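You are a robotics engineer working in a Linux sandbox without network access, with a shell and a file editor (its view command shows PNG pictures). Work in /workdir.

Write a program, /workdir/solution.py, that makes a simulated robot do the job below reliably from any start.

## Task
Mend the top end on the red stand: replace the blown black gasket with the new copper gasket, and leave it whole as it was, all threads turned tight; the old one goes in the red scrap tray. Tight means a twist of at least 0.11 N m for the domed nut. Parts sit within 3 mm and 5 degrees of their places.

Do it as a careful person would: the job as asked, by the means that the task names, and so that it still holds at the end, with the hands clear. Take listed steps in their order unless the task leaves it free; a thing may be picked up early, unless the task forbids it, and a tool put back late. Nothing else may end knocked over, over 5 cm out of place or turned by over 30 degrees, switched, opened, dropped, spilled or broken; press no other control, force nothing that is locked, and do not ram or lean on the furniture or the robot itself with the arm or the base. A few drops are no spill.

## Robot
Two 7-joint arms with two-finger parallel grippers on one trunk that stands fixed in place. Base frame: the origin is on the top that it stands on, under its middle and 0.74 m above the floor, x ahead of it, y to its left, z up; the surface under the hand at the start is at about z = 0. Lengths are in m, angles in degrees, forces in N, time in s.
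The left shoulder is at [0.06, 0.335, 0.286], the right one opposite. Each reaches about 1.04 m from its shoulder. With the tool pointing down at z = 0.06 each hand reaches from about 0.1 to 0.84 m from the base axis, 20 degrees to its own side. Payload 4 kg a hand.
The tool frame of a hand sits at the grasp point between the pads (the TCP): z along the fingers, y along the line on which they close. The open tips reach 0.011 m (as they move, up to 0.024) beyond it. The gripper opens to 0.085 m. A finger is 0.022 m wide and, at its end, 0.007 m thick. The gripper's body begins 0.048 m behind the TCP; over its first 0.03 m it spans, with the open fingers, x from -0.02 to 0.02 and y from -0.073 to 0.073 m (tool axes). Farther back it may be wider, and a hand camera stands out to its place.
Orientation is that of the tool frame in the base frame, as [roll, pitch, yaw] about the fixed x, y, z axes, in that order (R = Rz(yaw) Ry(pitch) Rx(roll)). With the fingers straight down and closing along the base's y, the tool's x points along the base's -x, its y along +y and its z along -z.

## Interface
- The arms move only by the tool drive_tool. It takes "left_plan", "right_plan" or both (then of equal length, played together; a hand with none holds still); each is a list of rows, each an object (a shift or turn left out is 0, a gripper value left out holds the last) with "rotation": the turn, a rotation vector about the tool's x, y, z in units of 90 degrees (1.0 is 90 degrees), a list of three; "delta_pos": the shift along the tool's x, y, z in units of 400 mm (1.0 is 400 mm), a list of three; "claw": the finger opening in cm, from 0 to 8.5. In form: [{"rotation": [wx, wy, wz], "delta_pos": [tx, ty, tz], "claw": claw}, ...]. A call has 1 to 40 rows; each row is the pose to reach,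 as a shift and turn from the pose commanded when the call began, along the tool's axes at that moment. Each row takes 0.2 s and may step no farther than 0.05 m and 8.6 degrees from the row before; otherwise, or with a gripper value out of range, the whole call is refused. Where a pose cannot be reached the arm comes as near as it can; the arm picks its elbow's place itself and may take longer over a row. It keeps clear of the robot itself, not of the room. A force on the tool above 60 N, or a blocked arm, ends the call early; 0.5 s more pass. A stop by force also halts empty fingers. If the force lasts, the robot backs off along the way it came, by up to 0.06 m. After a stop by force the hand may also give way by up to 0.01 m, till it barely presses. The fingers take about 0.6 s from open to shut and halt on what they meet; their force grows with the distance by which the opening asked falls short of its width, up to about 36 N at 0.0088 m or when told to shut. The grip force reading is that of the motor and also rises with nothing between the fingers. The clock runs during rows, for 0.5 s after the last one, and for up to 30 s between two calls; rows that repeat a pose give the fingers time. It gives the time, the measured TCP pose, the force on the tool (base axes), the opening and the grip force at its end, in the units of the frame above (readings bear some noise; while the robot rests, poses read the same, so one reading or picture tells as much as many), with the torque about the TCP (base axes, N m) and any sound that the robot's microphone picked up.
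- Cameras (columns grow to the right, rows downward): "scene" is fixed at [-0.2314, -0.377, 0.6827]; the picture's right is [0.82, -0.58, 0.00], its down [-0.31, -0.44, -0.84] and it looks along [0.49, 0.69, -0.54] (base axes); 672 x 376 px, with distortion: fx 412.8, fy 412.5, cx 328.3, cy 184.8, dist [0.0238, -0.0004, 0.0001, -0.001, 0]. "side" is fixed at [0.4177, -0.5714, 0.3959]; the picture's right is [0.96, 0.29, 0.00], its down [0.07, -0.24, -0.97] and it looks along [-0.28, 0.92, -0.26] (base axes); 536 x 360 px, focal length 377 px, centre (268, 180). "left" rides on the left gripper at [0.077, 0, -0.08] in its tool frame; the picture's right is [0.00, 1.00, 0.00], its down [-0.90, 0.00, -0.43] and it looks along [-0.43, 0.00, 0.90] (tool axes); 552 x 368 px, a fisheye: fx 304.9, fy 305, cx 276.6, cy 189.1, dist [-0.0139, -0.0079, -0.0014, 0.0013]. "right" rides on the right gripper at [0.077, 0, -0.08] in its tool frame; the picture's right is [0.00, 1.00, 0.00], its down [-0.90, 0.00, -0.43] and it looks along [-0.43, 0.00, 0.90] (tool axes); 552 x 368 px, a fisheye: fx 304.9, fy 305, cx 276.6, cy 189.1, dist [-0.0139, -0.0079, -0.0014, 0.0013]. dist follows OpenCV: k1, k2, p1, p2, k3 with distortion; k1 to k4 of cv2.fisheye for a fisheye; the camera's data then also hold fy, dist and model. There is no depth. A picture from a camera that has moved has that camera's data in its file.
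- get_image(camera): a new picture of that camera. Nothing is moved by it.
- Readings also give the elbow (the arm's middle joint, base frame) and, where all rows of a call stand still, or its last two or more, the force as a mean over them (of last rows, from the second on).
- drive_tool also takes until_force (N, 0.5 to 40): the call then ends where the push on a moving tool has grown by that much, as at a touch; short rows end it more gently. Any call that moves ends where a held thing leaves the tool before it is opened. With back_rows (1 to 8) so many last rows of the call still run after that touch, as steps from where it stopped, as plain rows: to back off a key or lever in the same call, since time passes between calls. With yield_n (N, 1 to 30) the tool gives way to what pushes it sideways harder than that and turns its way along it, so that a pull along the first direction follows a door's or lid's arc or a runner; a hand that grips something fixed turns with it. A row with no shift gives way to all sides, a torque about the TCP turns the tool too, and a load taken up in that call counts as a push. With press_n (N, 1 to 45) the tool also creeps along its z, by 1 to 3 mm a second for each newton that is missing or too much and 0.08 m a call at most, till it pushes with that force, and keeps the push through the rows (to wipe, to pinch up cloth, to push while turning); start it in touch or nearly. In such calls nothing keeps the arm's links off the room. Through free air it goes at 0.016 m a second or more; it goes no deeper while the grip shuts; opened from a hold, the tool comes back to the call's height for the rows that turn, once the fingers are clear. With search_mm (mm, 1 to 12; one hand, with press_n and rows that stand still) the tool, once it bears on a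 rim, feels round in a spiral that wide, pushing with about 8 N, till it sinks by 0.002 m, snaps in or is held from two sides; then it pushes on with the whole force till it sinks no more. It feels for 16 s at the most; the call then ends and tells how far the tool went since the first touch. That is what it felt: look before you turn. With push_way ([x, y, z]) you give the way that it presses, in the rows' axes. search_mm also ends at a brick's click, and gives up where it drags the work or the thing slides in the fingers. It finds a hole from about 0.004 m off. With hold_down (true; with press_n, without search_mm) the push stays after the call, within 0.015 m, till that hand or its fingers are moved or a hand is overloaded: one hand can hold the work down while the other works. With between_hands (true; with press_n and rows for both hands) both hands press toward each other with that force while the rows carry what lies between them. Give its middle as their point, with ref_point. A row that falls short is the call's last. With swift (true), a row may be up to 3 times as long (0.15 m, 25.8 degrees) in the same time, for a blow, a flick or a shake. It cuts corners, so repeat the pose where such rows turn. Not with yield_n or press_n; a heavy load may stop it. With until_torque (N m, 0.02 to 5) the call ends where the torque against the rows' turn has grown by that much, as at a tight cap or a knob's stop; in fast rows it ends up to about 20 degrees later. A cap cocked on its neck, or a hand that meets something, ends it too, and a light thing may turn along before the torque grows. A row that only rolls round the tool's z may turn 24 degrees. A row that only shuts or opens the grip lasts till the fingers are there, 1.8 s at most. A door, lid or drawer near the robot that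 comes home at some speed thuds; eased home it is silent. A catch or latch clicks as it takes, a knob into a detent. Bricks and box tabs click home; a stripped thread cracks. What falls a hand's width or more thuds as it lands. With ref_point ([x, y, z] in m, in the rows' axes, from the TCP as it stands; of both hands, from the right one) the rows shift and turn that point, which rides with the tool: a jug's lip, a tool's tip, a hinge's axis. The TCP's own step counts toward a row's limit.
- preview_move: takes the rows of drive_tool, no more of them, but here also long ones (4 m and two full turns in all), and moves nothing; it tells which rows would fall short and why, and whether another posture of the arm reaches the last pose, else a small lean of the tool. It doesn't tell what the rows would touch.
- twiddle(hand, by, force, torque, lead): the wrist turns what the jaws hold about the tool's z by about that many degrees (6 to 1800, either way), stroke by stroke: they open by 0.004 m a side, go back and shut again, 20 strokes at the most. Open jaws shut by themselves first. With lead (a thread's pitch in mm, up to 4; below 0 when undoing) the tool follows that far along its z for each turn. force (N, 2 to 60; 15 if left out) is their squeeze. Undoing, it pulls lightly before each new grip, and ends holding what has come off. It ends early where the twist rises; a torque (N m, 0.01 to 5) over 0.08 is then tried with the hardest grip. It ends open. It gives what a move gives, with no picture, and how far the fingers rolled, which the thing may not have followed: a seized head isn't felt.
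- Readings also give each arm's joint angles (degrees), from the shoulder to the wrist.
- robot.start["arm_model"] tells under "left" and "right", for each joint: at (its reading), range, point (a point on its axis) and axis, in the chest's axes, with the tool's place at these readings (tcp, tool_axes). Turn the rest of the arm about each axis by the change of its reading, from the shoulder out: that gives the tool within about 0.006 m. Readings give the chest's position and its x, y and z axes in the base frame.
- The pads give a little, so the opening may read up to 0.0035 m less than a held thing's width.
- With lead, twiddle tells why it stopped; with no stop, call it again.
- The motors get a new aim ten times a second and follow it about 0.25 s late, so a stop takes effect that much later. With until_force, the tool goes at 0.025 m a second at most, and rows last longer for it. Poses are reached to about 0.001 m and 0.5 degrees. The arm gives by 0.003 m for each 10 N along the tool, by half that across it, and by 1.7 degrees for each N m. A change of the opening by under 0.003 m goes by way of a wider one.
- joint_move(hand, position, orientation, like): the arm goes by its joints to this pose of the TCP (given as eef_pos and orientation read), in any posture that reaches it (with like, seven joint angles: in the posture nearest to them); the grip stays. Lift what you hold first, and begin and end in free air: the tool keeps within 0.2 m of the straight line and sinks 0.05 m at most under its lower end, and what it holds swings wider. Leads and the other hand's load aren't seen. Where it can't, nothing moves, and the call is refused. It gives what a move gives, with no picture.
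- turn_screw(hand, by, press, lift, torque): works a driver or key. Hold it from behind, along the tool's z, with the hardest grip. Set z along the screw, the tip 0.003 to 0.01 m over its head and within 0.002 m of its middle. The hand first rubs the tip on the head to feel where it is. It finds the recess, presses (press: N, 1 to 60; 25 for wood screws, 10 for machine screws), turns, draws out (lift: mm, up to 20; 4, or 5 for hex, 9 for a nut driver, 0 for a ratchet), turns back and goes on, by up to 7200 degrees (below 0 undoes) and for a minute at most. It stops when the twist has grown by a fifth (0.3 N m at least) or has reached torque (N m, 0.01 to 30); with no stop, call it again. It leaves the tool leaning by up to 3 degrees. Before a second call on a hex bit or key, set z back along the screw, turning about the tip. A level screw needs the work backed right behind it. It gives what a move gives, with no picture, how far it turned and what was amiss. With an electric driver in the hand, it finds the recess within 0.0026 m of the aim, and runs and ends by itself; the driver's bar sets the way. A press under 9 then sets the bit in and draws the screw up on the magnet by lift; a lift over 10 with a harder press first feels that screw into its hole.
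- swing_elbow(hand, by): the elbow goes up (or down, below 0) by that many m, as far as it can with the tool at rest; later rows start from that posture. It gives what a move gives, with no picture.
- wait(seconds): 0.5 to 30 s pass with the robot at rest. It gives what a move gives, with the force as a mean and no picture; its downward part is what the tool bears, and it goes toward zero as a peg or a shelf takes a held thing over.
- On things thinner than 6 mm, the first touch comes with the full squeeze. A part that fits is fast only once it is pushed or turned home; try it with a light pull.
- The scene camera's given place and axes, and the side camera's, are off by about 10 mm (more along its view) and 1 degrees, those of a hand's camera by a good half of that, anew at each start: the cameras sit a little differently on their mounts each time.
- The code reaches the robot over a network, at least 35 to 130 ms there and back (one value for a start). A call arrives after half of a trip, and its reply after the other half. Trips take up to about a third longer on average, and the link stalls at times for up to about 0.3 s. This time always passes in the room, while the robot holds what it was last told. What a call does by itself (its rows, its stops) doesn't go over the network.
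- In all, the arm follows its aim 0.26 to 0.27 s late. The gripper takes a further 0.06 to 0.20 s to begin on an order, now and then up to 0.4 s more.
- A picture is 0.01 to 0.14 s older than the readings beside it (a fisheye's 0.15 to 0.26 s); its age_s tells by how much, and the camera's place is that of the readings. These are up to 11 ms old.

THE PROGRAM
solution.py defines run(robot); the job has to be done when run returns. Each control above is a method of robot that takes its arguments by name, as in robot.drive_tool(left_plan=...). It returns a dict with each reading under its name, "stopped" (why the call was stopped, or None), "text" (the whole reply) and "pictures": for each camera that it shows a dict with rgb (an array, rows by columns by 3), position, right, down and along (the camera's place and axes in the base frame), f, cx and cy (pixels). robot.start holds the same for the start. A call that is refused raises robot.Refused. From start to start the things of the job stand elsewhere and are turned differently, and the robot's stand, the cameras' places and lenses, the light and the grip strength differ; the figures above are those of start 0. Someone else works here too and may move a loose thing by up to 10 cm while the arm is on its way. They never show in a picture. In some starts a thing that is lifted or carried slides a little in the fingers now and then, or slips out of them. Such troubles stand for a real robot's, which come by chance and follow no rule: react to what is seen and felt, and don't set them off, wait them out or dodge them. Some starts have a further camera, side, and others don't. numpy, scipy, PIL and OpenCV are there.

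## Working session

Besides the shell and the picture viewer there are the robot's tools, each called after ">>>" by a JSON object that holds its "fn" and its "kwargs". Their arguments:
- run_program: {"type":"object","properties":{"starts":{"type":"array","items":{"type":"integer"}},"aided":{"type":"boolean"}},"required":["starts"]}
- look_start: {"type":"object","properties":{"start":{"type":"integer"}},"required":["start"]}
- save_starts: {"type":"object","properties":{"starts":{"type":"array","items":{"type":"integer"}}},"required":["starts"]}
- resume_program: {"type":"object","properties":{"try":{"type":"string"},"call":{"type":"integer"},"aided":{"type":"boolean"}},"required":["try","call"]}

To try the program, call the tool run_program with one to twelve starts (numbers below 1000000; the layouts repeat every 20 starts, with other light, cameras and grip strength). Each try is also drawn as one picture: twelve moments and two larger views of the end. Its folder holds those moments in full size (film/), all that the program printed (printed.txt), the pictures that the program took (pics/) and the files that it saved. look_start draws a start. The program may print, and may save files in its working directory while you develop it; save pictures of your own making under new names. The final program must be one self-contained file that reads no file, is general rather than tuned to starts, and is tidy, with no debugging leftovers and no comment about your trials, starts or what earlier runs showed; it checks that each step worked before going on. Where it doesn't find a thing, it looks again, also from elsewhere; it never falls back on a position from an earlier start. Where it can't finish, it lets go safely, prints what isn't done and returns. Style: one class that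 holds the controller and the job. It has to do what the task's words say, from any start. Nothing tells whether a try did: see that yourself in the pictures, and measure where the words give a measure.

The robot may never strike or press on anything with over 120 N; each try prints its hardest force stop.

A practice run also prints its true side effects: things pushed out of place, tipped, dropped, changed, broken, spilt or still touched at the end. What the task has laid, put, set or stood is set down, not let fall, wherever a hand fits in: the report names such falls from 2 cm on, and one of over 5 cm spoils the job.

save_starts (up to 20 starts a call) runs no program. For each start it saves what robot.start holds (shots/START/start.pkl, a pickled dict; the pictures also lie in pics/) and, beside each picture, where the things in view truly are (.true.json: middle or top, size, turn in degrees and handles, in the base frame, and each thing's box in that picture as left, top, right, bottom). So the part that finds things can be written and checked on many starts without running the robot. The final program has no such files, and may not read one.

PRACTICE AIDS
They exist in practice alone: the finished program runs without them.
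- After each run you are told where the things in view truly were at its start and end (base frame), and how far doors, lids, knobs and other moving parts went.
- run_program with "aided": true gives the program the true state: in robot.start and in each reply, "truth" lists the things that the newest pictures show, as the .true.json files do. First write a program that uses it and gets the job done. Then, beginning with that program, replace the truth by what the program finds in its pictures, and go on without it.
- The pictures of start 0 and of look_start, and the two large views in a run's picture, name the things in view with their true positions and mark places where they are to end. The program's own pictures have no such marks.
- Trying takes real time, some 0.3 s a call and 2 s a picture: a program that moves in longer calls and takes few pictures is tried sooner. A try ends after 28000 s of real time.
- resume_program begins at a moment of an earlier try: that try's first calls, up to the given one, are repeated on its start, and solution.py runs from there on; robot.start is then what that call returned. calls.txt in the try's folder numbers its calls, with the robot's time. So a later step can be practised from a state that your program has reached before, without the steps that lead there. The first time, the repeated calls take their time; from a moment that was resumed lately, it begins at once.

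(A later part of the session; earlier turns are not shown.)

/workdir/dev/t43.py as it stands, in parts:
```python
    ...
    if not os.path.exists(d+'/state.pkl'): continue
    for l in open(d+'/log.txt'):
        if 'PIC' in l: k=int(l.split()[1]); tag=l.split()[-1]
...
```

>>> {"fn": "run_program", "kwargs": {"starts": [149,150,151,152,153,154,155,156,157,158,159,160]}}

```text
start 149: the program ran to its end; ended at 1251 s after 553 calls; force stops 0; side effects: none; picture: runs/029_start149/film.png
truly, at the start (base frame, m): new copper gasket middle [0.429, 0.062, 0.021], turned -99.0 degrees; finned cylinder head middle [0.284, 0.108, 0.129], turned -90.0 degrees; camshaft middle [0.285, 0.115, 0.151], turned -90.0 degrees; rocker carrier middle [0.285, 0.105, 0.162], turned -90.0 degrees; domed nut middle [0.261, 0.134, 0.182], turned -90.0 degrees; domed nut middle [0.309, 0.134, 0.182], turned -90.0 degrees; domed nut middle [0.261, 0.076, 0.182], turned -90.0 degrees; domed nut middle [0.309, 0.076, 0.182], turned -90.0 degrees; blown black gasket middle [0.285, 0.095, 0.097], turned -90.0 degrees; scrap tray top [0.272, -0.085, 0.004], turned -90.0 degrees; steel parts pan middle [0.415, 0.28, 0.008], turned -90.0 degrees; top end leaflet middle [0.618, 0.146, 0.133], turned -90.0 degrees; folded grey shorts middle [0.442, 0.611, 0.024], turned 1.0 degrees; red scrap tray middle [0.272, -0.085, 0.012], turned -90.0 degrees
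truly, at the end (base frame, m): new copper gasket middle [0.285, 0.094, 0.097], turned -90.0 degrees; finned cylinder head middle [0.285, 0.108, 0.129], turned -90.0 degrees; camshaft middle [0.286, 0.115, 0.151], turned -90.0 degrees; rocker carrier middle [0.284, 0.105, 0.162], turned -90.0 degrees; domed nut middle [0.261, 0.134, 0.182], turned 127.0 degrees; domed nut middle [0.309, 0.134, 0.182], turned 21.0 degrees; domed nut middle [0.261, 0.076, 0.182], turned 121.0 degrees; domed nut middle [0.309, 0.076, 0.182], turned 116.0 degrees; blown black gasket middle [0.271, -0.077, 0.005], turned -90.0 degrees; scrap tray top [0.272, -0.085, 0.004], turned -90.0 degrees; wooden gasket rest middle [0.431, 0.078, 0.01], turned -99.0 degrees; red scrap tray middle [0.272, -0.085, 0.012], turned -90.0 degrees; steel parts pan middle [0.415, 0.28, 0.008], turned -90.0 degrees; beige shorts middle [0.138, 0.611, 0.028], its own corners (two of the hem, then the upper outer ends) [[0.063, 0.603, 0.001], [0.153, 0.704, 0.002], [0.103, 0.661, 0.023], [0.237, 0.65, 0.001]], the middle of its top edge [0.199, 0.665, 0.017], 20% lying open; top end leaflet middle [0.618, 0.146, 0.133], turned -90.0 degrees
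nut 1 is tight: 0.24 N m
nut 2 is tight: 0.23 N m
nut 3 is tight: 0.21 N m
nut 4 is tight: 0.21 N m
The top end is mended.

start 150: the program ran to its end; ended at 1205 s after 526 calls; force stops 0; side effects: none; picture: runs/029_start150/film.png
truly, at the start (base frame, m): new copper gasket middle [0.417, -0.104, 0.021], turned -93.0 degrees; finned cylinder head middle [0.284, 0.108, 0.129], turned -90.0 degrees; camshaft middle [0.285, 0.115, 0.151], turned -90.0 degrees; rocker carrier middle [0.285, 0.105, 0.162], turned -90.0 degrees; domed nut middle [0.261, 0.134, 0.182], turned -90.0 degrees; domed nut middle [0.309, 0.134, 0.182], turned -90.0 degrees; domed nut middle [0.261, 0.076, 0.182], turned -90.0 degrees; domed nut middle [0.309, 0.076, 0.182], turned -90.0 degrees; blown black gasket middle [0.285, 0.095, 0.097], turned -90.0 degrees; scrap tray top [0.267, -0.053, 0.004], turned -99.0 degrees; steel parts pan middle [0.415, 0.28, 0.008], turned -90.0 degrees; top end leaflet middle [0.591, 0.148, 0.133], turned -86.0 degrees; wooden gasket rest middle [0.417, -0.089, 0.01], turned -93.0 degrees; red scrap tray middle [0.267, -0.053, 0.012], turned -99.0 degrees
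truly, at the end (base frame, m): new copper gasket middle [0.284, 0.095, 0.097], turned -90.0 degrees; finned cylinder head middle [0.285, 0.108, 0.129], turned -90.0 degrees; camshaft middle [0.286, 0.114, 0.151], turned -90.0 degrees; rocker carrier middle [0.284, 0.105, 0.162], turned -90.0 degrees; domed nut middle [0.261, 0.134, 0.182], turned 126.0 degrees; domed nut middle [0.309, 0.134, 0.182], turned 117.0 degrees; domed nut middle [0.261, 0.076, 0.182], turned 122.0 degrees; domed nut middle [0.309, 0.076, 0.182], turned 119.0 degrees; blown black gasket middle [0.27, -0.046, 0.005], turned -99.0 degrees; scrap tray top [0.267, -0.053, 0.004], turned -99.0 degrees; red scrap tray middle [0.267, -0.053, 0.012], turned -99.0 degrees; steel parts pan middle [0.415, 0.28, 0.008], turned -90.0 degrees; wooden gasket rest middle [0.417, -0.089, 0.01], turned -93.0 degrees; top end leaflet middle [0.591, 0.148, 0.133], turned -86.0 degrees; beige shorts middle [0.138, 0.611, 0.028], its own corners (two of the hem, then the upper outer ends) [[0.063, 0.603, 0.001], [0.153, 0.704, 0.002], [0.103, 0.661, 0.023], [0.237, 0.65, 0.001]], the middle of its top edge [0.199, 0.665, 0.017], 20% lying open
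nut 1 is tight: 0.25 N m
nut 2 is tight: 0.23 N m
nut 3 is tight: 0.27 N m
nut 4 is tight: 0.24 N m
The top end is mended.

start 151: the program ran to its end; ended at 1195 s after 493 calls; force stops 0; side effects: none; picture: runs/029_start151/film.png
truly, at the start (base frame, m): new copper gasket middle [0.415, -0.05, 0.021], turned -100.0 degrees; finned cylinder head middle [0.284, 0.158, 0.129], turned -90.0 degrees; camshaft middle [0.285, 0.165, 0.151], turned -90.0 degrees; rocker carrier middle [0.285, 0.155, 0.162], turned -90.0 degrees; domed nut middle [0.261, 0.184, 0.182], turned -90.0 degrees; domed nut middle [0.309, 0.184, 0.182], turned -90.0 degrees; domed nut middle [0.261, 0.126, 0.182], turned -90.0 degrees; domed nut middle [0.309, 0.126, 0.182], turned -90.0 degrees; blown black gasket middle [0.285, 0.145, 0.097], turned -90.0 degrees; scrap tray top [0.272, -0.035, 0.004], turned -90.0 degrees; top end leaflet middle [0.587, 0.115, 0.133], turned -90.0 degrees; wooden gasket rest middle [0.418, -0.035, 0.01], turned -100.0 degrees; ramp plate middle [0.45, -0.2, 0.007], turned -90.0 degrees; red scrap tray middle [0.272, -0.035, 0.012], turned -90.0 degrees; black starter ratchet middle [0.35, -0.2, 0.005], turned -90.0 degrees; long steel sleeve middle [0.275, -0.205, 0.02], turned -90.0 degrees
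truly, at the end (base frame, m): new copper gasket middle [0.285, 0.144, 0.097], turned -90.0 degrees; finned cylinder head middle [0.283, 0.159, 0.129], turned -90.0 degrees; camshaft middle [0.284, 0.165, 0.151], turned -90.0 degrees; rocker carrier middle [0.285, 0.156, 0.162], turned -90.0 degrees; domed nut middle [0.261, 0.184, 0.182], turned 128.0 degrees; domed nut middle [0.309, 0.184, 0.182], turned 108.0 degrees; domed nut middle [0.261, 0.126, 0.182], turned 65.0 degrees; domed nut middle [0.309, 0.126, 0.182], turned 118.0 degrees; blown black gasket middle [0.272, -0.028, 0.005], turned -89.0 degrees; scrap tray top [0.272, -0.035, 0.004], turned -90.0 degrees; red scrap tray middle [0.272, -0.035, 0.012], turned -90.0 degrees; steel parts pan middle [0.415, 0.33, 0.008], turned -90.0 degrees; wooden gasket rest middle [0.418, -0.035, 0.01], turned -100.0 degrees; top end leaflet middle [0.587, 0.115, 0.133], turned -90.0 degrees; beige shorts middle [0.138, 0.661, 0.028], its own corners (two of the hem, then the upper outer ends) [[0.063, 0.653, 0.001], [0.153, 0.754, 0.002], [0.103, 0.711, 0.023], [0.237, 0.7, 0.001]], the middle of its top edge [0.199, 0.715, 0.017], 20% lying open
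nut 1 is tight: 0.24 N m
nut 2 is tight: 0.22 N m
nut 3 is tight: 0.27 N m
nut 4 is tight: 0.25 N m
The top end is mended.

start 152: the program ran to its end; ended at 1187 s after 505 calls; force stops 0; side effects: none; picture: runs/029_start152/film.png
truly, at the start (base frame, m): new copper gasket middle [0.32, -0.058, 0.021], turned -105.0 degrees; finned cylinder head middle [0.184, 0.108, 0.129], turned -90.0 degrees; camshaft middle [0.185, 0.115, 0.151], turned -90.0 degrees; rocker carrier middle [0.185, 0.105, 0.162], turned -90.0 degrees; domed nut middle [0.161, 0.134, 0.182], turned -90.0 degrees; domed nut middle [0.209, 0.134, 0.182], turned -90.0 degrees; domed nut middle [0.161, 0.076, 0.182], turned -90.0 degrees; domed nut middle [0.209, 0.076, 0.182], turned -90.0 degrees; blown black gasket middle [0.185, 0.095, 0.097], turned -90.0 degrees; scrap tray top [0.172, -0.085, 0.004], turned -90.0 degrees; steel parts pan middle [0.315, 0.28, 0.008], turned -90.0 degrees; top end leaflet middle [0.515, 0.119, 0.133], turned -89.0 degrees
truly, at the end (base frame, m): new copper gasket middle [0.186, 0.094, 0.097], turned -90.0 degrees; finned cylinder head middle [0.184, 0.108, 0.129], turned -90.0 degrees; camshaft middle [0.185, 0.114, 0.151], turned -90.0 degrees; rocker carrier middle [0.184, 0.104, 0.162], turned -90.0 degrees; domed nut middle [0.161, 0.134, 0.182], turned 137.0 degrees; domed nut middle [0.209, 0.134, 0.182], turned 131.0 degrees; domed nut middle [0.161, 0.076, 0.182], turned 133.0 degrees; domed nut middle [0.209, 0.076, 0.182], turned 112.0 degrees; blown black gasket middle [0.172, -0.093, 0.005], turned 90.0 degrees; scrap tray top [0.172, -0.085, 0.004], turned -90.0 degrees; red scrap tray middle [0.172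, -0.085, 0.012], turned -90.0 degrees; wooden gasket rest middle [0.324, -0.043, 0.01], turned -105.0 degrees; steel parts pan middle [0.315, 0.28, 0.008], turned -90.0 degrees; beige shorts middle [0.038, 0.611, 0.028], its own corners (two of the hem, then the upper outer ends) [[-0.037, 0.603, 0.001], [0.053, 0.704, 0.002], [0.003, 0.661, 0.023], [0.137, 0.65, 0.001]], the middle of its top edge [0.099, 0.665, 0.017], 20% lying open; top end leaflet middle [0.515, 0.119, 0.133], turned -89.0 degrees
nut 1 is tight: 0.28 N m
nut 2 is tight: 0.23 N m
nut 3 is tight: 0.22 N m
nut 4 is tight: 0.21 N m
The top end is mended.

start 153: the program ran to its end; ended at 1198 s after 477 calls; force stops 0; side effects: none; picture: runs/029_start153/film.png
truly, at the start (base frame, m): new copper gasket middle [0.405, -0.081, 0.021], turned -99.0 degrees; finned cylinder head middle [0.284, 0.109, 0.129], turned -90.0 degrees; camshaft middle [0.285, 0.115, 0.151], turned -90.0 degrees; rocker carrier middle [0.285, 0.105, 0.162], turned -90.0 degrees; domed nut middle [0.261, 0.134, 0.182], turned -90.0 degrees; domed nut middle [0.309, 0.134, 0.182], turned -90.0 degrees; domed nut middle [0.261, 0.076, 0.182], turned -90.0 degrees; domed nut middle [0.309, 0.076, 0.182], turned -90.0 degrees; blown black gasket middle [0.285, 0.095, 0.097], turned -90.0 degrees; scrap tray top [0.272, -0.085, 0.004], turned -90.0 degrees; steel parts pan middle [0.415, 0.28, 0.008], turned -90.0 degrees; top end leaflet middle [0.602, 0.129, 0.133], turned -86.0 degrees; wooden gasket rest middle [0.408, -0.066, 0.01], turned -99.0 degrees
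truly, at the end (base frame, m): new copper gasket middle [0.285, 0.095, 0.097], turned -90.0 degrees; finned cylinder head middle [0.284, 0.109, 0.129], turned -90.0 degrees; camshaft middle [0.285, 0.115, 0.151], turned -90.0 degrees; rocker carrier middle [0.284, 0.105, 0.162], turned -90.0 degrees; domed nut middle [0.261, 0.134, 0.182], turned 103.0 degrees; domed nut middle [0.309, 0.134, 0.182], turned 116.0 degrees; domed nut middle [0.261, 0.076, 0.182], turned 119.0 degrees; domed nut middle [0.309, 0.076, 0.182], turned 117.0 degrees; blown black gasket middle [0.271, -0.076, 0.005], turned -90.0 degrees; scrap tray top [0.272, -0.085, 0.004], turned -90.0 degrees; red scrap tray middle [0.272, -0.085, 0.012], turned -90.0 degrees; wooden gasket rest middle [0.408, -0.066, 0.01], turned -99.0 degrees; steel parts pan middle [0.415, 0.28, 0.008], turned -90.0 degrees; beige shorts middle [0.137, 0.611, 0.028], its own corners (two of the hem, then the upper outer ends) [[0.063, 0.603, 0.001], [0.153, 0.704, 0.002], [0.103, 0.661, 0.023], [0.237, 0.65, 0.001]], the middle of its top edge [0.199, 0.665, 0.017], 20% lying open; top end leaflet middle [0.602, 0.129, 0.133], turned -86.0 degrees
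nut 1 is tight: 0.21 N m
nut 2 is tight: 0.21 N m
nut 3 is tight: 0.26 N m
nut 4 is tight: 0.23 N m
The top end is mended.

start 154: the program ran to its end; ended at 1346 s after 588 calls; force stops 0; side effects: none; picture: runs/029_start154/film.png
truly, at the start (base frame, m): new copper gasket middle [0.317, 0.023, 0.021], turned -90.0 degrees; finned cylinder head middle [0.184, 0.109, 0.129], turned -90.0 degrees; camshaft middle [0.185, 0.115, 0.151], turned -90.0 degrees; rocker carrier middle [0.185, 0.105, 0.162], turned -90.0 degrees; domed nut middle [0.161, 0.134, 0.182], turned -90.0 degrees; domed nut middle [0.209, 0.134, 0.182], turned -90.0 degrees; domed nut middle [0.161, 0.076, 0.182], turned -90.0 degrees; domed nut middle [0.209, 0.076, 0.182], turned -90.0 degrees; blown black gasket middle [0.185, 0.095, 0.097], turned -90.0 degrees; scrap tray top [0.172, -0.085, 0.004], turned -90.0 degrees; top end leaflet middle [0.518, 0.086, 0.133], turned -90.0 degrees; wooden gasket rest middle [0.317, 0.038, 0.01], turned -90.0 degrees; red scrap tray middle [0.172, -0.085, 0.012], turned -90.0 degrees; ramp plate middle [0.35, -0.25, 0.007], turned -90.0 degrees; steel parts pan middle [0.315, 0.28, 0.008], turned -90.0 degrees; black starter ratchet middle [0.25, -0.25, 0.005], turned -90.0 degrees
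truly, at the end (base frame, m): new copper gasket middle [0.184, 0.095, 0.097], turned -90.0 degrees; finned cylinder head middle [0.184, 0.109, 0.129], turned -90.0 degrees; camshaft middle [0.185, 0.114, 0.151], turned -90.0 degrees; rocker carrier middle [0.184, 0.105, 0.162], turned -90.0 degrees; domed nut middle [0.161, 0.134, 0.182], turned 136.0 degrees; domed nut middle [0.209, 0.134, 0.182], turned -73.0 degrees; domed nut middle [0.161, 0.076, 0.182], turned 135.0 degrees; domed nut middle [0.209, 0.076, 0.182], turned 109.0 degrees; blown black gasket middle [0.171, -0.094, 0.005], turned 89.0 degrees; scrap tray top [0.172, -0.085, 0.004], turned -90.0 degrees; wooden gasket rest middle [0.317, 0.038, 0.01], turned -90.0 degrees; red scrap tray middle [0.172, -0.085, 0.012], turned -90.0 degrees; steel parts pan middle [0.315, 0.28, 0.008], turned -90.0 degrees; beige shorts middle [0.037, 0.611, 0.028], its own corners (two of the hem, then the upper outer ends) [[-0.037, 0.603, 0.001], [0.053, 0.704, 0.002], [0.003, 0.661, 0.023], [0.137, 0.65, 0.001]], the middle of its top edge [0.099, 0.665, 0.017], 20% lying open; top end leaflet middle [0.518, 0.086, 0.133], turned -90.0 degrees
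nut 1 is tight: 0.27 N m
nut 2 is tight: 0.25 N m
nut 3 is tight: 0.23 N m
nut 4 is tight: 0.23 N m
The top end is mended.

start 155: the program ran to its end; ended at 1293 s after 580 calls; force stops 0; side effects: none; picture: runs/029_start155/film.png
truly, at the start (base frame, m): new copper gasket middle [0.341, 0.012, 0.021], turned -99.0 degrees; finned cylinder head middle [0.184, 0.108, 0.129], turned -90.0 degrees; camshaft middle [0.185, 0.115, 0.151], turned -90.0 degrees; rocker carrier middle [0.185, 0.105, 0.162], turned -90.0 degrees; domed nut middle [0.161, 0.134, 0.182], turned -90.0 degrees; domed nut middle [0.209, 0.134, 0.182], turned -90.0 degrees; domed nut middle [0.161, 0.076, 0.182], turned -90.0 degrees; domed nut middle [0.209, 0.076, 0.182], turned -90.0 degrees; blown black gasket middle [0.185, 0.095, 0.097], turned -90.0 degrees; scrap tray top [0.172, -0.085, 0.004], turned -90.0 degrees; top end leaflet middle [0.519, 0.164, 0.133], turned -91.0 degrees; steel parts pan middle [0.315, 0.28, 0.008], turned -90.0 degrees; wooden gasket rest middle [0.343, 0.027, 0.01], turned -99.0 degrees
truly, at the end (base frame, m): new copper gasket middle [0.185, 0.095, 0.097], turned -90.0 degrees; finned cylinder head middle [0.184, 0.109, 0.129], turned -90.0 degrees; camshaft middle [0.185, 0.115, 0.151], turned -90.0 degrees; rocker carrier middle [0.184, 0.105, 0.162], turned -91.0 degrees; domed nut middle [0.161, 0.134, 0.182], turned 123.0 degrees; domed nut middle [0.209, 0.134, 0.182], turned 128.0 degrees; domed nut middle [0.161, 0.076, 0.182], turned 114.0 degrees; domed nut middle [0.209, 0.076, 0.182], turned 126.0 degrees; blown black gasket middle [0.175, -0.091, 0.005], turned 89.0 degrees; scrap tray top [0.172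, -0.085, 0.004], turned -90.0 degrees; red scrap tray middle [0.172, -0.085, 0.012], turned -90.0 degrees; wooden gasket rest middle [0.343, 0.027, 0.01], turned -99.0 degrees; steel parts pan middle [0.315, 0.28, 0.008], turned -90.0 degrees; beige shorts middle [0.038, 0.611, 0.028], its own corners (two of the hem, then the upper outer ends) [[-0.037, 0.603, 0.001], [0.053, 0.704, 0.002], [0.003, 0.661, 0.023], [0.137, 0.65, 0.001]], the middle of its top edge [0.099, 0.665, 0.017], 20% lying open; top end leaflet middle [0.519, 0.164, 0.133], turned -91.0 degrees
nut 1 is tight: 0.24 N m
nut 2 is tight: 0.24 N m
nut 3 is tight: 0.28 N m
nut 4 is tight: 0.21 N m
The top end is mended.

start 156: the program ran to its end; ended at 1187 s after 490 calls; force stops 0; side effects: none; picture: runs/029_start156/film.png
truly, at the start (base frame, m): new copper gasket middle [0.346, 0.028, 0.021], turned -92.0 degrees; finned cylinder head middle [0.234, 0.208, 0.129], turned -90.0 degrees; camshaft middle [0.235, 0.215, 0.151], turned -90.0 degrees; rocker carrier middle [0.235, 0.205, 0.162], turned -90.0 degrees; domed nut middle [0.211, 0.234, 0.182], turned -90.0 degrees; domed nut middle [0.259, 0.234, 0.182], turned -90.0 degrees; domed nut middle [0.211, 0.176, 0.182], turned -90.0 degrees; domed nut middle [0.259, 0.176, 0.182], turned -90.0 degrees; blown black gasket middle [0.235, 0.195, 0.097], turned -90.0 degrees; scrap tray top [0.222, 0.015, 0.004], turned -90.0 degrees; top end leaflet middle [0.529, 0.251, 0.133], turned -91.0 degrees; steel parts pan middle [0.365, 0.38, 0.008], turned -90.0 degrees; wooden gasket rest middle [0.347, 0.043, 0.01], turned -92.0 degrees; folded grey shorts middle [0.392, 0.711, 0.024], turned 1.0 degrees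; ramp plate middle [0.4, -0.15, 0.007], turned -90.0 degrees; folded grey shorts middle [0.406, 0.704, 0.008], turned -1.0 degrees
truly, at the end (base frame, m): new copper gasket middle [0.235, 0.195, 0.097], turned -90.0 degrees; finned cylinder head middle [0.234, 0.209, 0.129], turned -90.0 degrees; camshaft middle [0.235, 0.215, 0.151], turned -90.0 degrees; rocker carrier middle [0.235, 0.205, 0.162], turned -90.0 degrees; domed nut middle [0.211, 0.234, 0.182], turned 137.0 degrees; domed nut middle [0.259, 0.234, 0.182], turned 132.0 degrees; domed nut middle [0.211, 0.176, 0.182], turned 135.0 degrees; domed nut middle [0.259, 0.176, 0.182], turned 130.0 degrees; blown black gasket middle [0.223, 0.024, 0.005], turned -90.0 degrees; scrap tray top [0.222, 0.015, 0.004], turned -90.0 degrees; red scrap tray middle [0.222, 0.015, 0.012], turned -90.0 degrees; wooden gasket rest middle [0.347, 0.043, 0.01], turned -92.0 degrees; steel parts pan middle [0.365, 0.38, 0.008], turned -90.0 degrees; top end leaflet middle [0.529, 0.251, 0.133], turned -91.0 degrees; beige shorts middle [0.088, 0.711, 0.028], its own corners (two of the hem, then the upper outer ends) [[0.013, 0.703, 0.001], [0.103, 0.804, 0.002], [0.053, 0.761, 0.023], [0.187, 0.75, 0.001]], the middle of its top edge [0.149, 0.765, 0.017], 20% lying open
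nut 1 is tight: 0.21 N m
nut 2 is tight: 0.23 N m
nut 3 is tight: 0.21 N m
nut 4 is tight: 0.23 N m
The top end is mended.

start 157: the program ran to its end; ended at 1189 s after 513 calls; force stops 0; side effects: none; picture: runs/029_start157/film.png
truly, at the start (base frame, m): new copper gasket middle [0.306, -0.109, 0.021], turned -101.0 degrees; finned cylinder head middle [0.184, 0.108, 0.129], turned -90.0 degrees; camshaft middle [0.185, 0.115, 0.151], turned -90.0 degrees; rocker carrier middle [0.185, 0.105, 0.162], turned -90.0 degrees; domed nut middle [0.161, 0.134, 0.182], turned -90.0 degrees; domed nut middle [0.209, 0.134, 0.182], turned -90.0 degrees; domed nut middle [0.161, 0.076, 0.182], turned -90.0 degrees; domed nut middle [0.209, 0.076, 0.182], turned -90.0 degrees; blown black gasket middle [0.185, 0.095, 0.097], turned -90.0 degrees; scrap tray top [0.172, -0.085, 0.004], turned -90.0 degrees; top end leaflet middle [0.496, 0.034, 0.133], turned -87.0 degrees; steel parts pan middle [0.315, 0.28, 0.008], turned -90.0 degrees; wooden gasket rest middle [0.309, -0.094, 0.01], turned -101.0 degrees
truly, at the end (base frame, m): new copper gasket middle [0.185, 0.095, 0.097], turned -90.0 degrees; finned cylinder head middle [0.185, 0.108, 0.129], turned -90.0 degrees; camshaft middle [0.186, 0.114, 0.151], turned -90.0 degrees; rocker carrier middle [0.184, 0.104, 0.162], turned -90.0 degrees; domed nut middle [0.161, 0.134, 0.182], turned 138.0 degrees; domed nut middle [0.209, 0.134, 0.182], turned 127.0 degrees; domed nut middle [0.161, 0.076, 0.182], turned 131.0 degrees; domed nut middle [0.209, 0.076, 0.182], turned 125.0 degrees; blown black gasket middle [0.172, -0.091, 0.005], turned 90.0 degrees; scrap tray top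 [0.172, -0.085, 0.004], turned -90.0 degrees; red scrap tray middle [0.172, -0.085, 0.012], turned -90.0 degrees; steel parts pan middle [0.315, 0.28, 0.008], turned -90.0 degrees; wooden gasket rest middle [0.309, -0.094, 0.01], turned -101.0 degrees; beige shorts middle [0.038, 0.611, 0.028], its own corners (two of the hem, then the upper outer ends) [[-0.037, 0.603, 0.001], [0.053, 0.704, 0.002], [0.003, 0.661, 0.023], [0.137, 0.65, 0.001]], the middle of its top edge [0.099, 0.665, 0.017], 20% lying open; top end leaflet middle [0.496, 0.034, 0.133], turned -87.0 degrees
nut 1 is tight: 0.25 N m
nut 2 is tight: 0.24 N m
nut 3 is tight: 0.25 N m
nut 4 is tight: 0.30 N m
The top end is mended.

start 158: the program ran to its end; ended at 1202 s after 485 calls; force stops 0; side effects: none; picture: runs/029_start158/film.png
truly, at the start (base frame, m): new copper gasket middle [0.306, -0.068, 0.021], turned -86.0 degrees; finned cylinder head middle [0.184, 0.108, 0.129], turned -90.0 degrees; camshaft middle [0.185, 0.115, 0.151], turned -90.0 degrees; rocker carrier middle [0.185, 0.105, 0.162], turned -90.0 degrees; domed nut middle [0.161, 0.134, 0.182], turned -90.0 degrees; domed nut middle [0.209, 0.134, 0.182], turned -90.0 degrees; domed nut middle [0.161, 0.076, 0.182], turned -90.0 degrees; domed nut middle [0.209, 0.076, 0.182], turned -90.0 degrees; blown black gasket middle [0.185, 0.095, 0.097], turned -90.0 degrees; scrap tray top [0.172, -0.085, 0.004], turned -90.0 degrees; top end leaflet middle [0.49, 0.128, 0.133], turned -93.0 degrees; wooden gasket rest middle [0.305, -0.052, 0.01], turned -86.0 degrees; red scrap tray middle [0.172, -0.085, 0.012], turned -90.0 degrees; ramp plate middle [0.35, -0.25, 0.007], turned -90.0 degrees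; steel parts pan middle [0.315, 0.28, 0.008], turned -90.0 degrees; black starter ratchet middle [0.25, -0.25, 0.005], turned -90.0 degrees
truly, at the end (base frame, m): new copper gasket middle [0.185, 0.095, 0.097], turned -90.0 degrees; finned cylinder head middle [0.184, 0.109, 0.129], turned -90.0 degrees; camshaft middle [0.185, 0.116, 0.151], turned -90.0 degrees; rocker carrier middle [0.184, 0.106, 0.162], turned -90.0 degrees; domed nut middle [0.161, 0.134, 0.182], turned 139.0 degrees; domed nut middle [0.209, 0.134, 0.182], turned 134.0 degrees; domed nut middle [0.161, 0.076, 0.182], turned 137.0 degrees; domed nut middle [0.209, 0.076, 0.182], turned 131.0 degrees; blown black gasket middle [0.171, -0.092, 0.005], turned 90.0 degrees; scrap tray top [0.172, -0.085, 0.004], turned -90.0 degrees; red scrap tray middle [0.172, -0.085, 0.012], turned -90.0 degrees; wooden gasket rest middle [0.305, -0.052, 0.01], turned -86.0 degrees; steel parts pan middle [0.315, 0.28, 0.008], turned -90.0 degrees; beige shorts middle [0.038, 0.611, 0.028], its own corners (two of the hem, then the upper outer ends) [[-0.037, 0.603, 0.001], [0.053, 0.704, 0.002], [0.003, 0.661, 0.023], [0.137, 0.65, 0.001]], the middle of its top edge [0.099, 0.665, 0.017], 20% lying open; top end leaflet middle [0.49, 0.128, 0.133], turned -93.0 degrees
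nut 1 is tight: 0.22 N m
nut 2 is tight: 0.21 N m
nut 3 is tight: 0.17 N m
nut 4 is tight: 0.21 N m
The top end is mended.

start 159: the program ran to its end; ended at 1211 s after 516 calls; force stops 0; side effects: none; picture: runs/029_start159/film.png
truly, at the start (base frame, m): new copper gasket middle [0.389, -0.083, 0.021], turned -73.0 degrees; finned cylinder head middle [0.234, 0.108, 0.129], turned -90.0 degrees; camshaft middle [0.235, 0.115, 0.151], turned -90.0 degrees; rocker carrier middle [0.235, 0.105, 0.162], turned -90.0 degrees; domed nut middle [0.211, 0.134, 0.182], turned -90.0 degrees; domed nut middle [0.259, 0.134, 0.182], turned -90.0 degrees; domed nut middle [0.211, 0.076, 0.182], turned -90.0 degrees; domed nut middle [0.259, 0.076, 0.182], turned -90.0 degrees; blown black gasket middle [0.235, 0.095, 0.097], turned -90.0 degrees; scrap tray top [0.222, -0.085, 0.004], turned -90.0 degrees; top end leaflet middle [0.554, 0.035, 0.133], turned -90.0 degrees; wooden gasket rest middle [0.384, -0.069, 0.01], turned -73.0 degrees; red scrap tray middle [0.222, -0.085, 0.012], turned -90.0 degrees
truly, at the end (base frame, m): new copper gasket middle [0.235, 0.095, 0.097], turned -90.0 degrees; finned cylinder head middle [0.234, 0.108, 0.129], turned -90.0 degrees; camshaft middle [0.235, 0.114, 0.151], turned -90.0 degrees; rocker carrier middle [0.234, 0.105, 0.162], turned -90.0 degrees; domed nut middle [0.211, 0.134, 0.182], turned 135.0 degrees; domed nut middle [0.259, 0.134, 0.182], turned 125.0 degrees; domed nut middle [0.211, 0.076, 0.182], turned 130.0 degrees; domed nut middle [0.259, 0.076, 0.182], turned 104.0 degrees; blown black gasket middle [0.224, -0.092, 0.005], turned 90.0 degrees; scrap tray top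 [0.222, -0.085, 0.004], turned -90.0 degrees; red scrap tray middle [0.222, -0.085, 0.012], turned -90.0 degrees; steel parts pan middle [0.365, 0.28, 0.008], turned -90.0 degrees; wooden gasket rest middle [0.384, -0.069, 0.01], turned -73.0 degrees; beige shorts middle [0.088, 0.611, 0.028], its own corners (two of the hem, then the upper outer ends) [[0.013, 0.603, 0.001], [0.103, 0.704, 0.002], [0.053, 0.661, 0.023], [0.187, 0.65, 0.001]], the middle of its top edge [0.149, 0.665, 0.017], 20% lying open; top end leaflet middle [0.554, 0.035, 0.133], turned -90.0 degrees
nut 1 is tight: 0.25 N m
nut 2 is tight: 0.22 N m
nut 3 is tight: 0.23 N m
nut 4 is tight: 0.21 N m
The top end is mended.

start 160: the program ran to its end; ended at 1249 s after 512 calls; force stops 0; side effects: none; picture: runs/029_start160/film.png
truly, at the start (base frame, m): new copper gasket middle [0.328, 0.023, 0.021], turned -78.0 degrees; finned cylinder head middle [0.184, 0.209, 0.129], turned -90.0 degrees; camshaft middle [0.185, 0.215, 0.151], turned -90.0 degrees; rocker carrier middle [0.185, 0.205, 0.162], turned -90.0 degrees; domed nut middle [0.161, 0.234, 0.182], turned -90.0 degrees; domed nut middle [0.209, 0.234, 0.182], turned -90.0 degrees; domed nut middle [0.161, 0.176, 0.182], turned -90.0 degrees; domed nut middle [0.209, 0.176, 0.182], turned -90.0 degrees; blown black gasket middle [0.185, 0.195, 0.097], turned -90.0 degrees; scrap tray top [0.172, 0.015, 0.004], turned -90.0 degrees; top end leaflet middle [0.511, 0.147, 0.133], turned -94.0 degrees; wooden gasket rest middle [0.325, 0.039, 0.01], turned -78.0 degrees; ramp plate middle [0.35, -0.15, 0.007], turned -90.0 degrees; steel parts pan middle [0.315, 0.38, 0.008], turned -90.0 degrees
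truly, at the end (base frame, m): new copper gasket middle [0.185, 0.196, 0.097], turned -90.0 degrees; finned cylinder head middle [0.184, 0.208, 0.129], turned -90.0 degrees; camshaft middle [0.186, 0.214, 0.151], turned -90.0 degrees; rocker carrier middle [0.184, 0.204, 0.162], turned -90.0 degrees; domed nut middle [0.161, 0.234, 0.182], turned 22.0 degrees; domed nut middle [0.209, 0.234, 0.182], turned 133.0 degrees; domed nut middle [0.161, 0.176, 0.182], turned 136.0 degrees; domed nut middle [0.209, 0.176, 0.182], turned 130.0 degrees; blown black gasket middle [0.172, 0.023, 0.005], turned -91.0 degrees; scrap tray top [0.172, 0.015, 0.004], turned -90.0 degrees; red scrap tray middle [0.172, 0.015, 0.012], turned -90.0 degrees; wooden gasket rest middle [0.325, 0.039, 0.01], turned -78.0 degrees; steel parts pan middle [0.315, 0.38, 0.008], turned -90.0 degrees; beige shorts middle [0.037, 0.711, 0.028], its own corners (two of the hem, then the upper outer ends) [[-0.037, 0.703, 0.001], [0.053, 0.804, 0.002], [0.003, 0.761, 0.023], [0.137, 0.75, 0.001]], the middle of its top edge [0.099, 0.765, 0.017], 20% lying open; top end leaflet middle [0.511, 0.147, 0.133], turned -94.0 degrees
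nut 1 is tight: 0.25 N m
nut 2 is tight: 0.23 N m
nut 3 is tight: 0.24 N m
nut 4 is tight: 0.23 N m
The top end is mended.
```

```bash
cd /workdir; grep -E "left the tool|recover_nut|still_stands.*False|fetch_nut.*-> False|start_nut.*False|take\(.*False|lower_onto.*False|put_down\(|RAISED|out of reach,|heard" runs/029*/log.txt | sed 's#runs/029_start##; s#/log.txt##' | cut -c1-190 | head -40; echo; for s in 149 151 154 160 156; do echo == $s; grep -E "= (run_down|tighten|start_nut)" runs/029_start$s/log.txt | sed 's/  = //; s/(nut \(.\))/\1/; s/ -> /:/' | tr '\n' ' '; echo; done
```

```text
149:  = put_down() -> None 
149:   PIC 41 recover_nut.find_nut
149:  = still_stands(nut 3) -> True stud=[308.6,133.3,0.0] low=-89.511 high=210.489 place=[401.1,175.0,0.0] centred=False heading=75.000
149:  = recover_nut(nut 3 ()) -> None 
149:  = fetch_nut(nut 3) -> False stud=[308.6,133.3,0.0] low=-89.511 high=210.489 place=[401.1,175.0,0.0] centred=False heading=75.000
149:  = still_stands(nut 3) -> True stud=[308.6,133.3,0.0] low=-89.511 high=210.489 place=[401.1,174.7,0.0] centred=False heading=75.000
150:#221 583.5 travel<lower_onto_studs n29 [413.3,-164.0,180.6] h87.2 F[-0.2,0.3,0.8] M[-0.04,0.03,-0.02] o0.1 g26.2  STOP stopped in row 8 (right hand): the held thing left the tool; the co
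150:  = lower_onto_studs([284.1,105.8,96.0]/[0.0,0.0,0.4] 0.021 3) -> False 
150:  = put_down() -> None 
154:#108 371.5 travel<set_down n32 [288.5,170.7,241.1] h95.5 F[-0.4,0.1,0.2] M[-0.02,0.02,0.02] o0.0 g28.7  STOP stopped in row 22 (right hand): the held thing left the tool; the commanded p
154:   PIC 8 recover_nut.find_nut
154:   PIC 15 recover_nut.find_nut
154:  = still_stands(nut 3) -> True stud=[208.4,133.6,0.0] low=-77.752 high=222.248 place=[300.9,176.4,0.0] centred=False heading=75.000
154:  = recover_nut(nut 3 ()) -> None 
154:#301 717.0 travel<lower_onto_studs n26 [-17.5,143.5,262.5] h89.8 F[1.5,1.1,0.5] M[-0.01,0.14,0.0] o0.1 g19.2  STOP stopped in row 14 (right hand): the held thing left the tool; the comma
154:  = lower_onto_studs([184.5,104.5,97.0]/[0.0,0.0,0.1] 0.065 8) -> False 
154:  = put_down() -> None 
154:  = still_stands(nut 3) -> True stud=[208.4,133.6,0.0] low=-77.752 high=222.248 place=[301.0,176.6,0.0] centred=False heading=75.000
155:  = still_stands(nut 2) -> False stud=[161.8,133.9,0.0] low=-72.376 high=227.624 place=[177.4,248.5,0.0] centred=True heading=-15.000
155:   PIC 33 recover_nut.find_nut
155:   PIC 40 recover_nut.find_nut
155:  = still_stands(nut 2) -> True stud=[161.8,133.9,0.0] low=-72.376 high=227.624 place=[56.4,189.5,0.0] centred=False heading=255.000
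155:  = recover_nut(nut 2 ()) -> None 
155:  = fetch_nut(nut 2) -> False stud=[161.8,133.9,0.0] low=-72.376 high=227.624 place=[56.4,189.5,0.0] centred=False heading=255.000
155:  = still_stands(nut 2) -> True stud=[161.8,133.9,0.0] low=-72.376 high=227.624 place=[56.5,189.8,0.0] centred=False heading=255.000

== 149
start_nut1:True  run_down1:2164.228  tighten1:0.217  start_nut2:True  run_down2:2157.472  tighten2:0.210  start_nut3:True  run_down3:2152.390  tighten3:0.250  start_nut4:True  run_down4:2174.091  tighten4:0.217  tighten1:0.237  tighten2:0.227  tighten3:0.210  tighten4:0.210  
== 151
start_nut1:True  run_down1:2165.349  tighten1:0.267  start_nut2:True  run_down2:2159.325  tighten2:0.220  start_nut3:True  run_down3:2189.731  tighten3:0.253  start_nut4:True  run_down4:2174.473  tighten4:0.213  tighten1:0.240  tighten2:0.220  tighten3:0.270  tighten4:0.247  
== 154
start_nut1:True  run_down1:2178.984  tighten1:0.240  start_nut2:True  run_down2:2160.276  tighten2:0.217  start_nut3:True  run_down3:2195.047  tighten3:0.207  start_nut4:True  run_down4:2174.373  tighten4:0.217  tighten1:0.267  tighten2:0.253  tighten3:0.233  tighten4:0.227  
== 160
start_nut1:True  run_down1:2164.924  tighten1:0.247  start_nut2:True  run_down2:2168.959  tighten2:0.233  start_nut3:True  run_down3:2172.548  tighten3:0.217  start_nut4:True  run_down4:2172.542  tighten4:0.213  tighten1:0.247  tighten2:0.227  tighten3:0.237  tighten4:0.227  
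== 156
start_nut1:True  run_down1:2163.696  tighten1:0.200  start_nut2:True  run_down2:2160.571  tighten2:0.207  start_nut3:True  run_down3:2173.824  tighten3:0.237  start_nut4:True  run_down4:2173.349  tighten4:0.197  tighten1:0.210  tighten2:0.227  tighten3:0.207  tighten4:0.233  
```

```bash
cd /workdir; ls runs/029_start149 | grep -v pkl; ls runs/029_start149/film | head -20; cmp dev/job.py dev/job_v6.py && echo same
```

```text
calls.txt
film
film.png
log.txt
pics
printed.txt
solution.py
00_0s.png
01_43s.png
02_86s.png
03_148s.png
04_212s.png
05_305s.png
06_394s.png
07_547s.png
08_756s.png
09_996s.png
10_1109s.png
11_1251s.png
same
```

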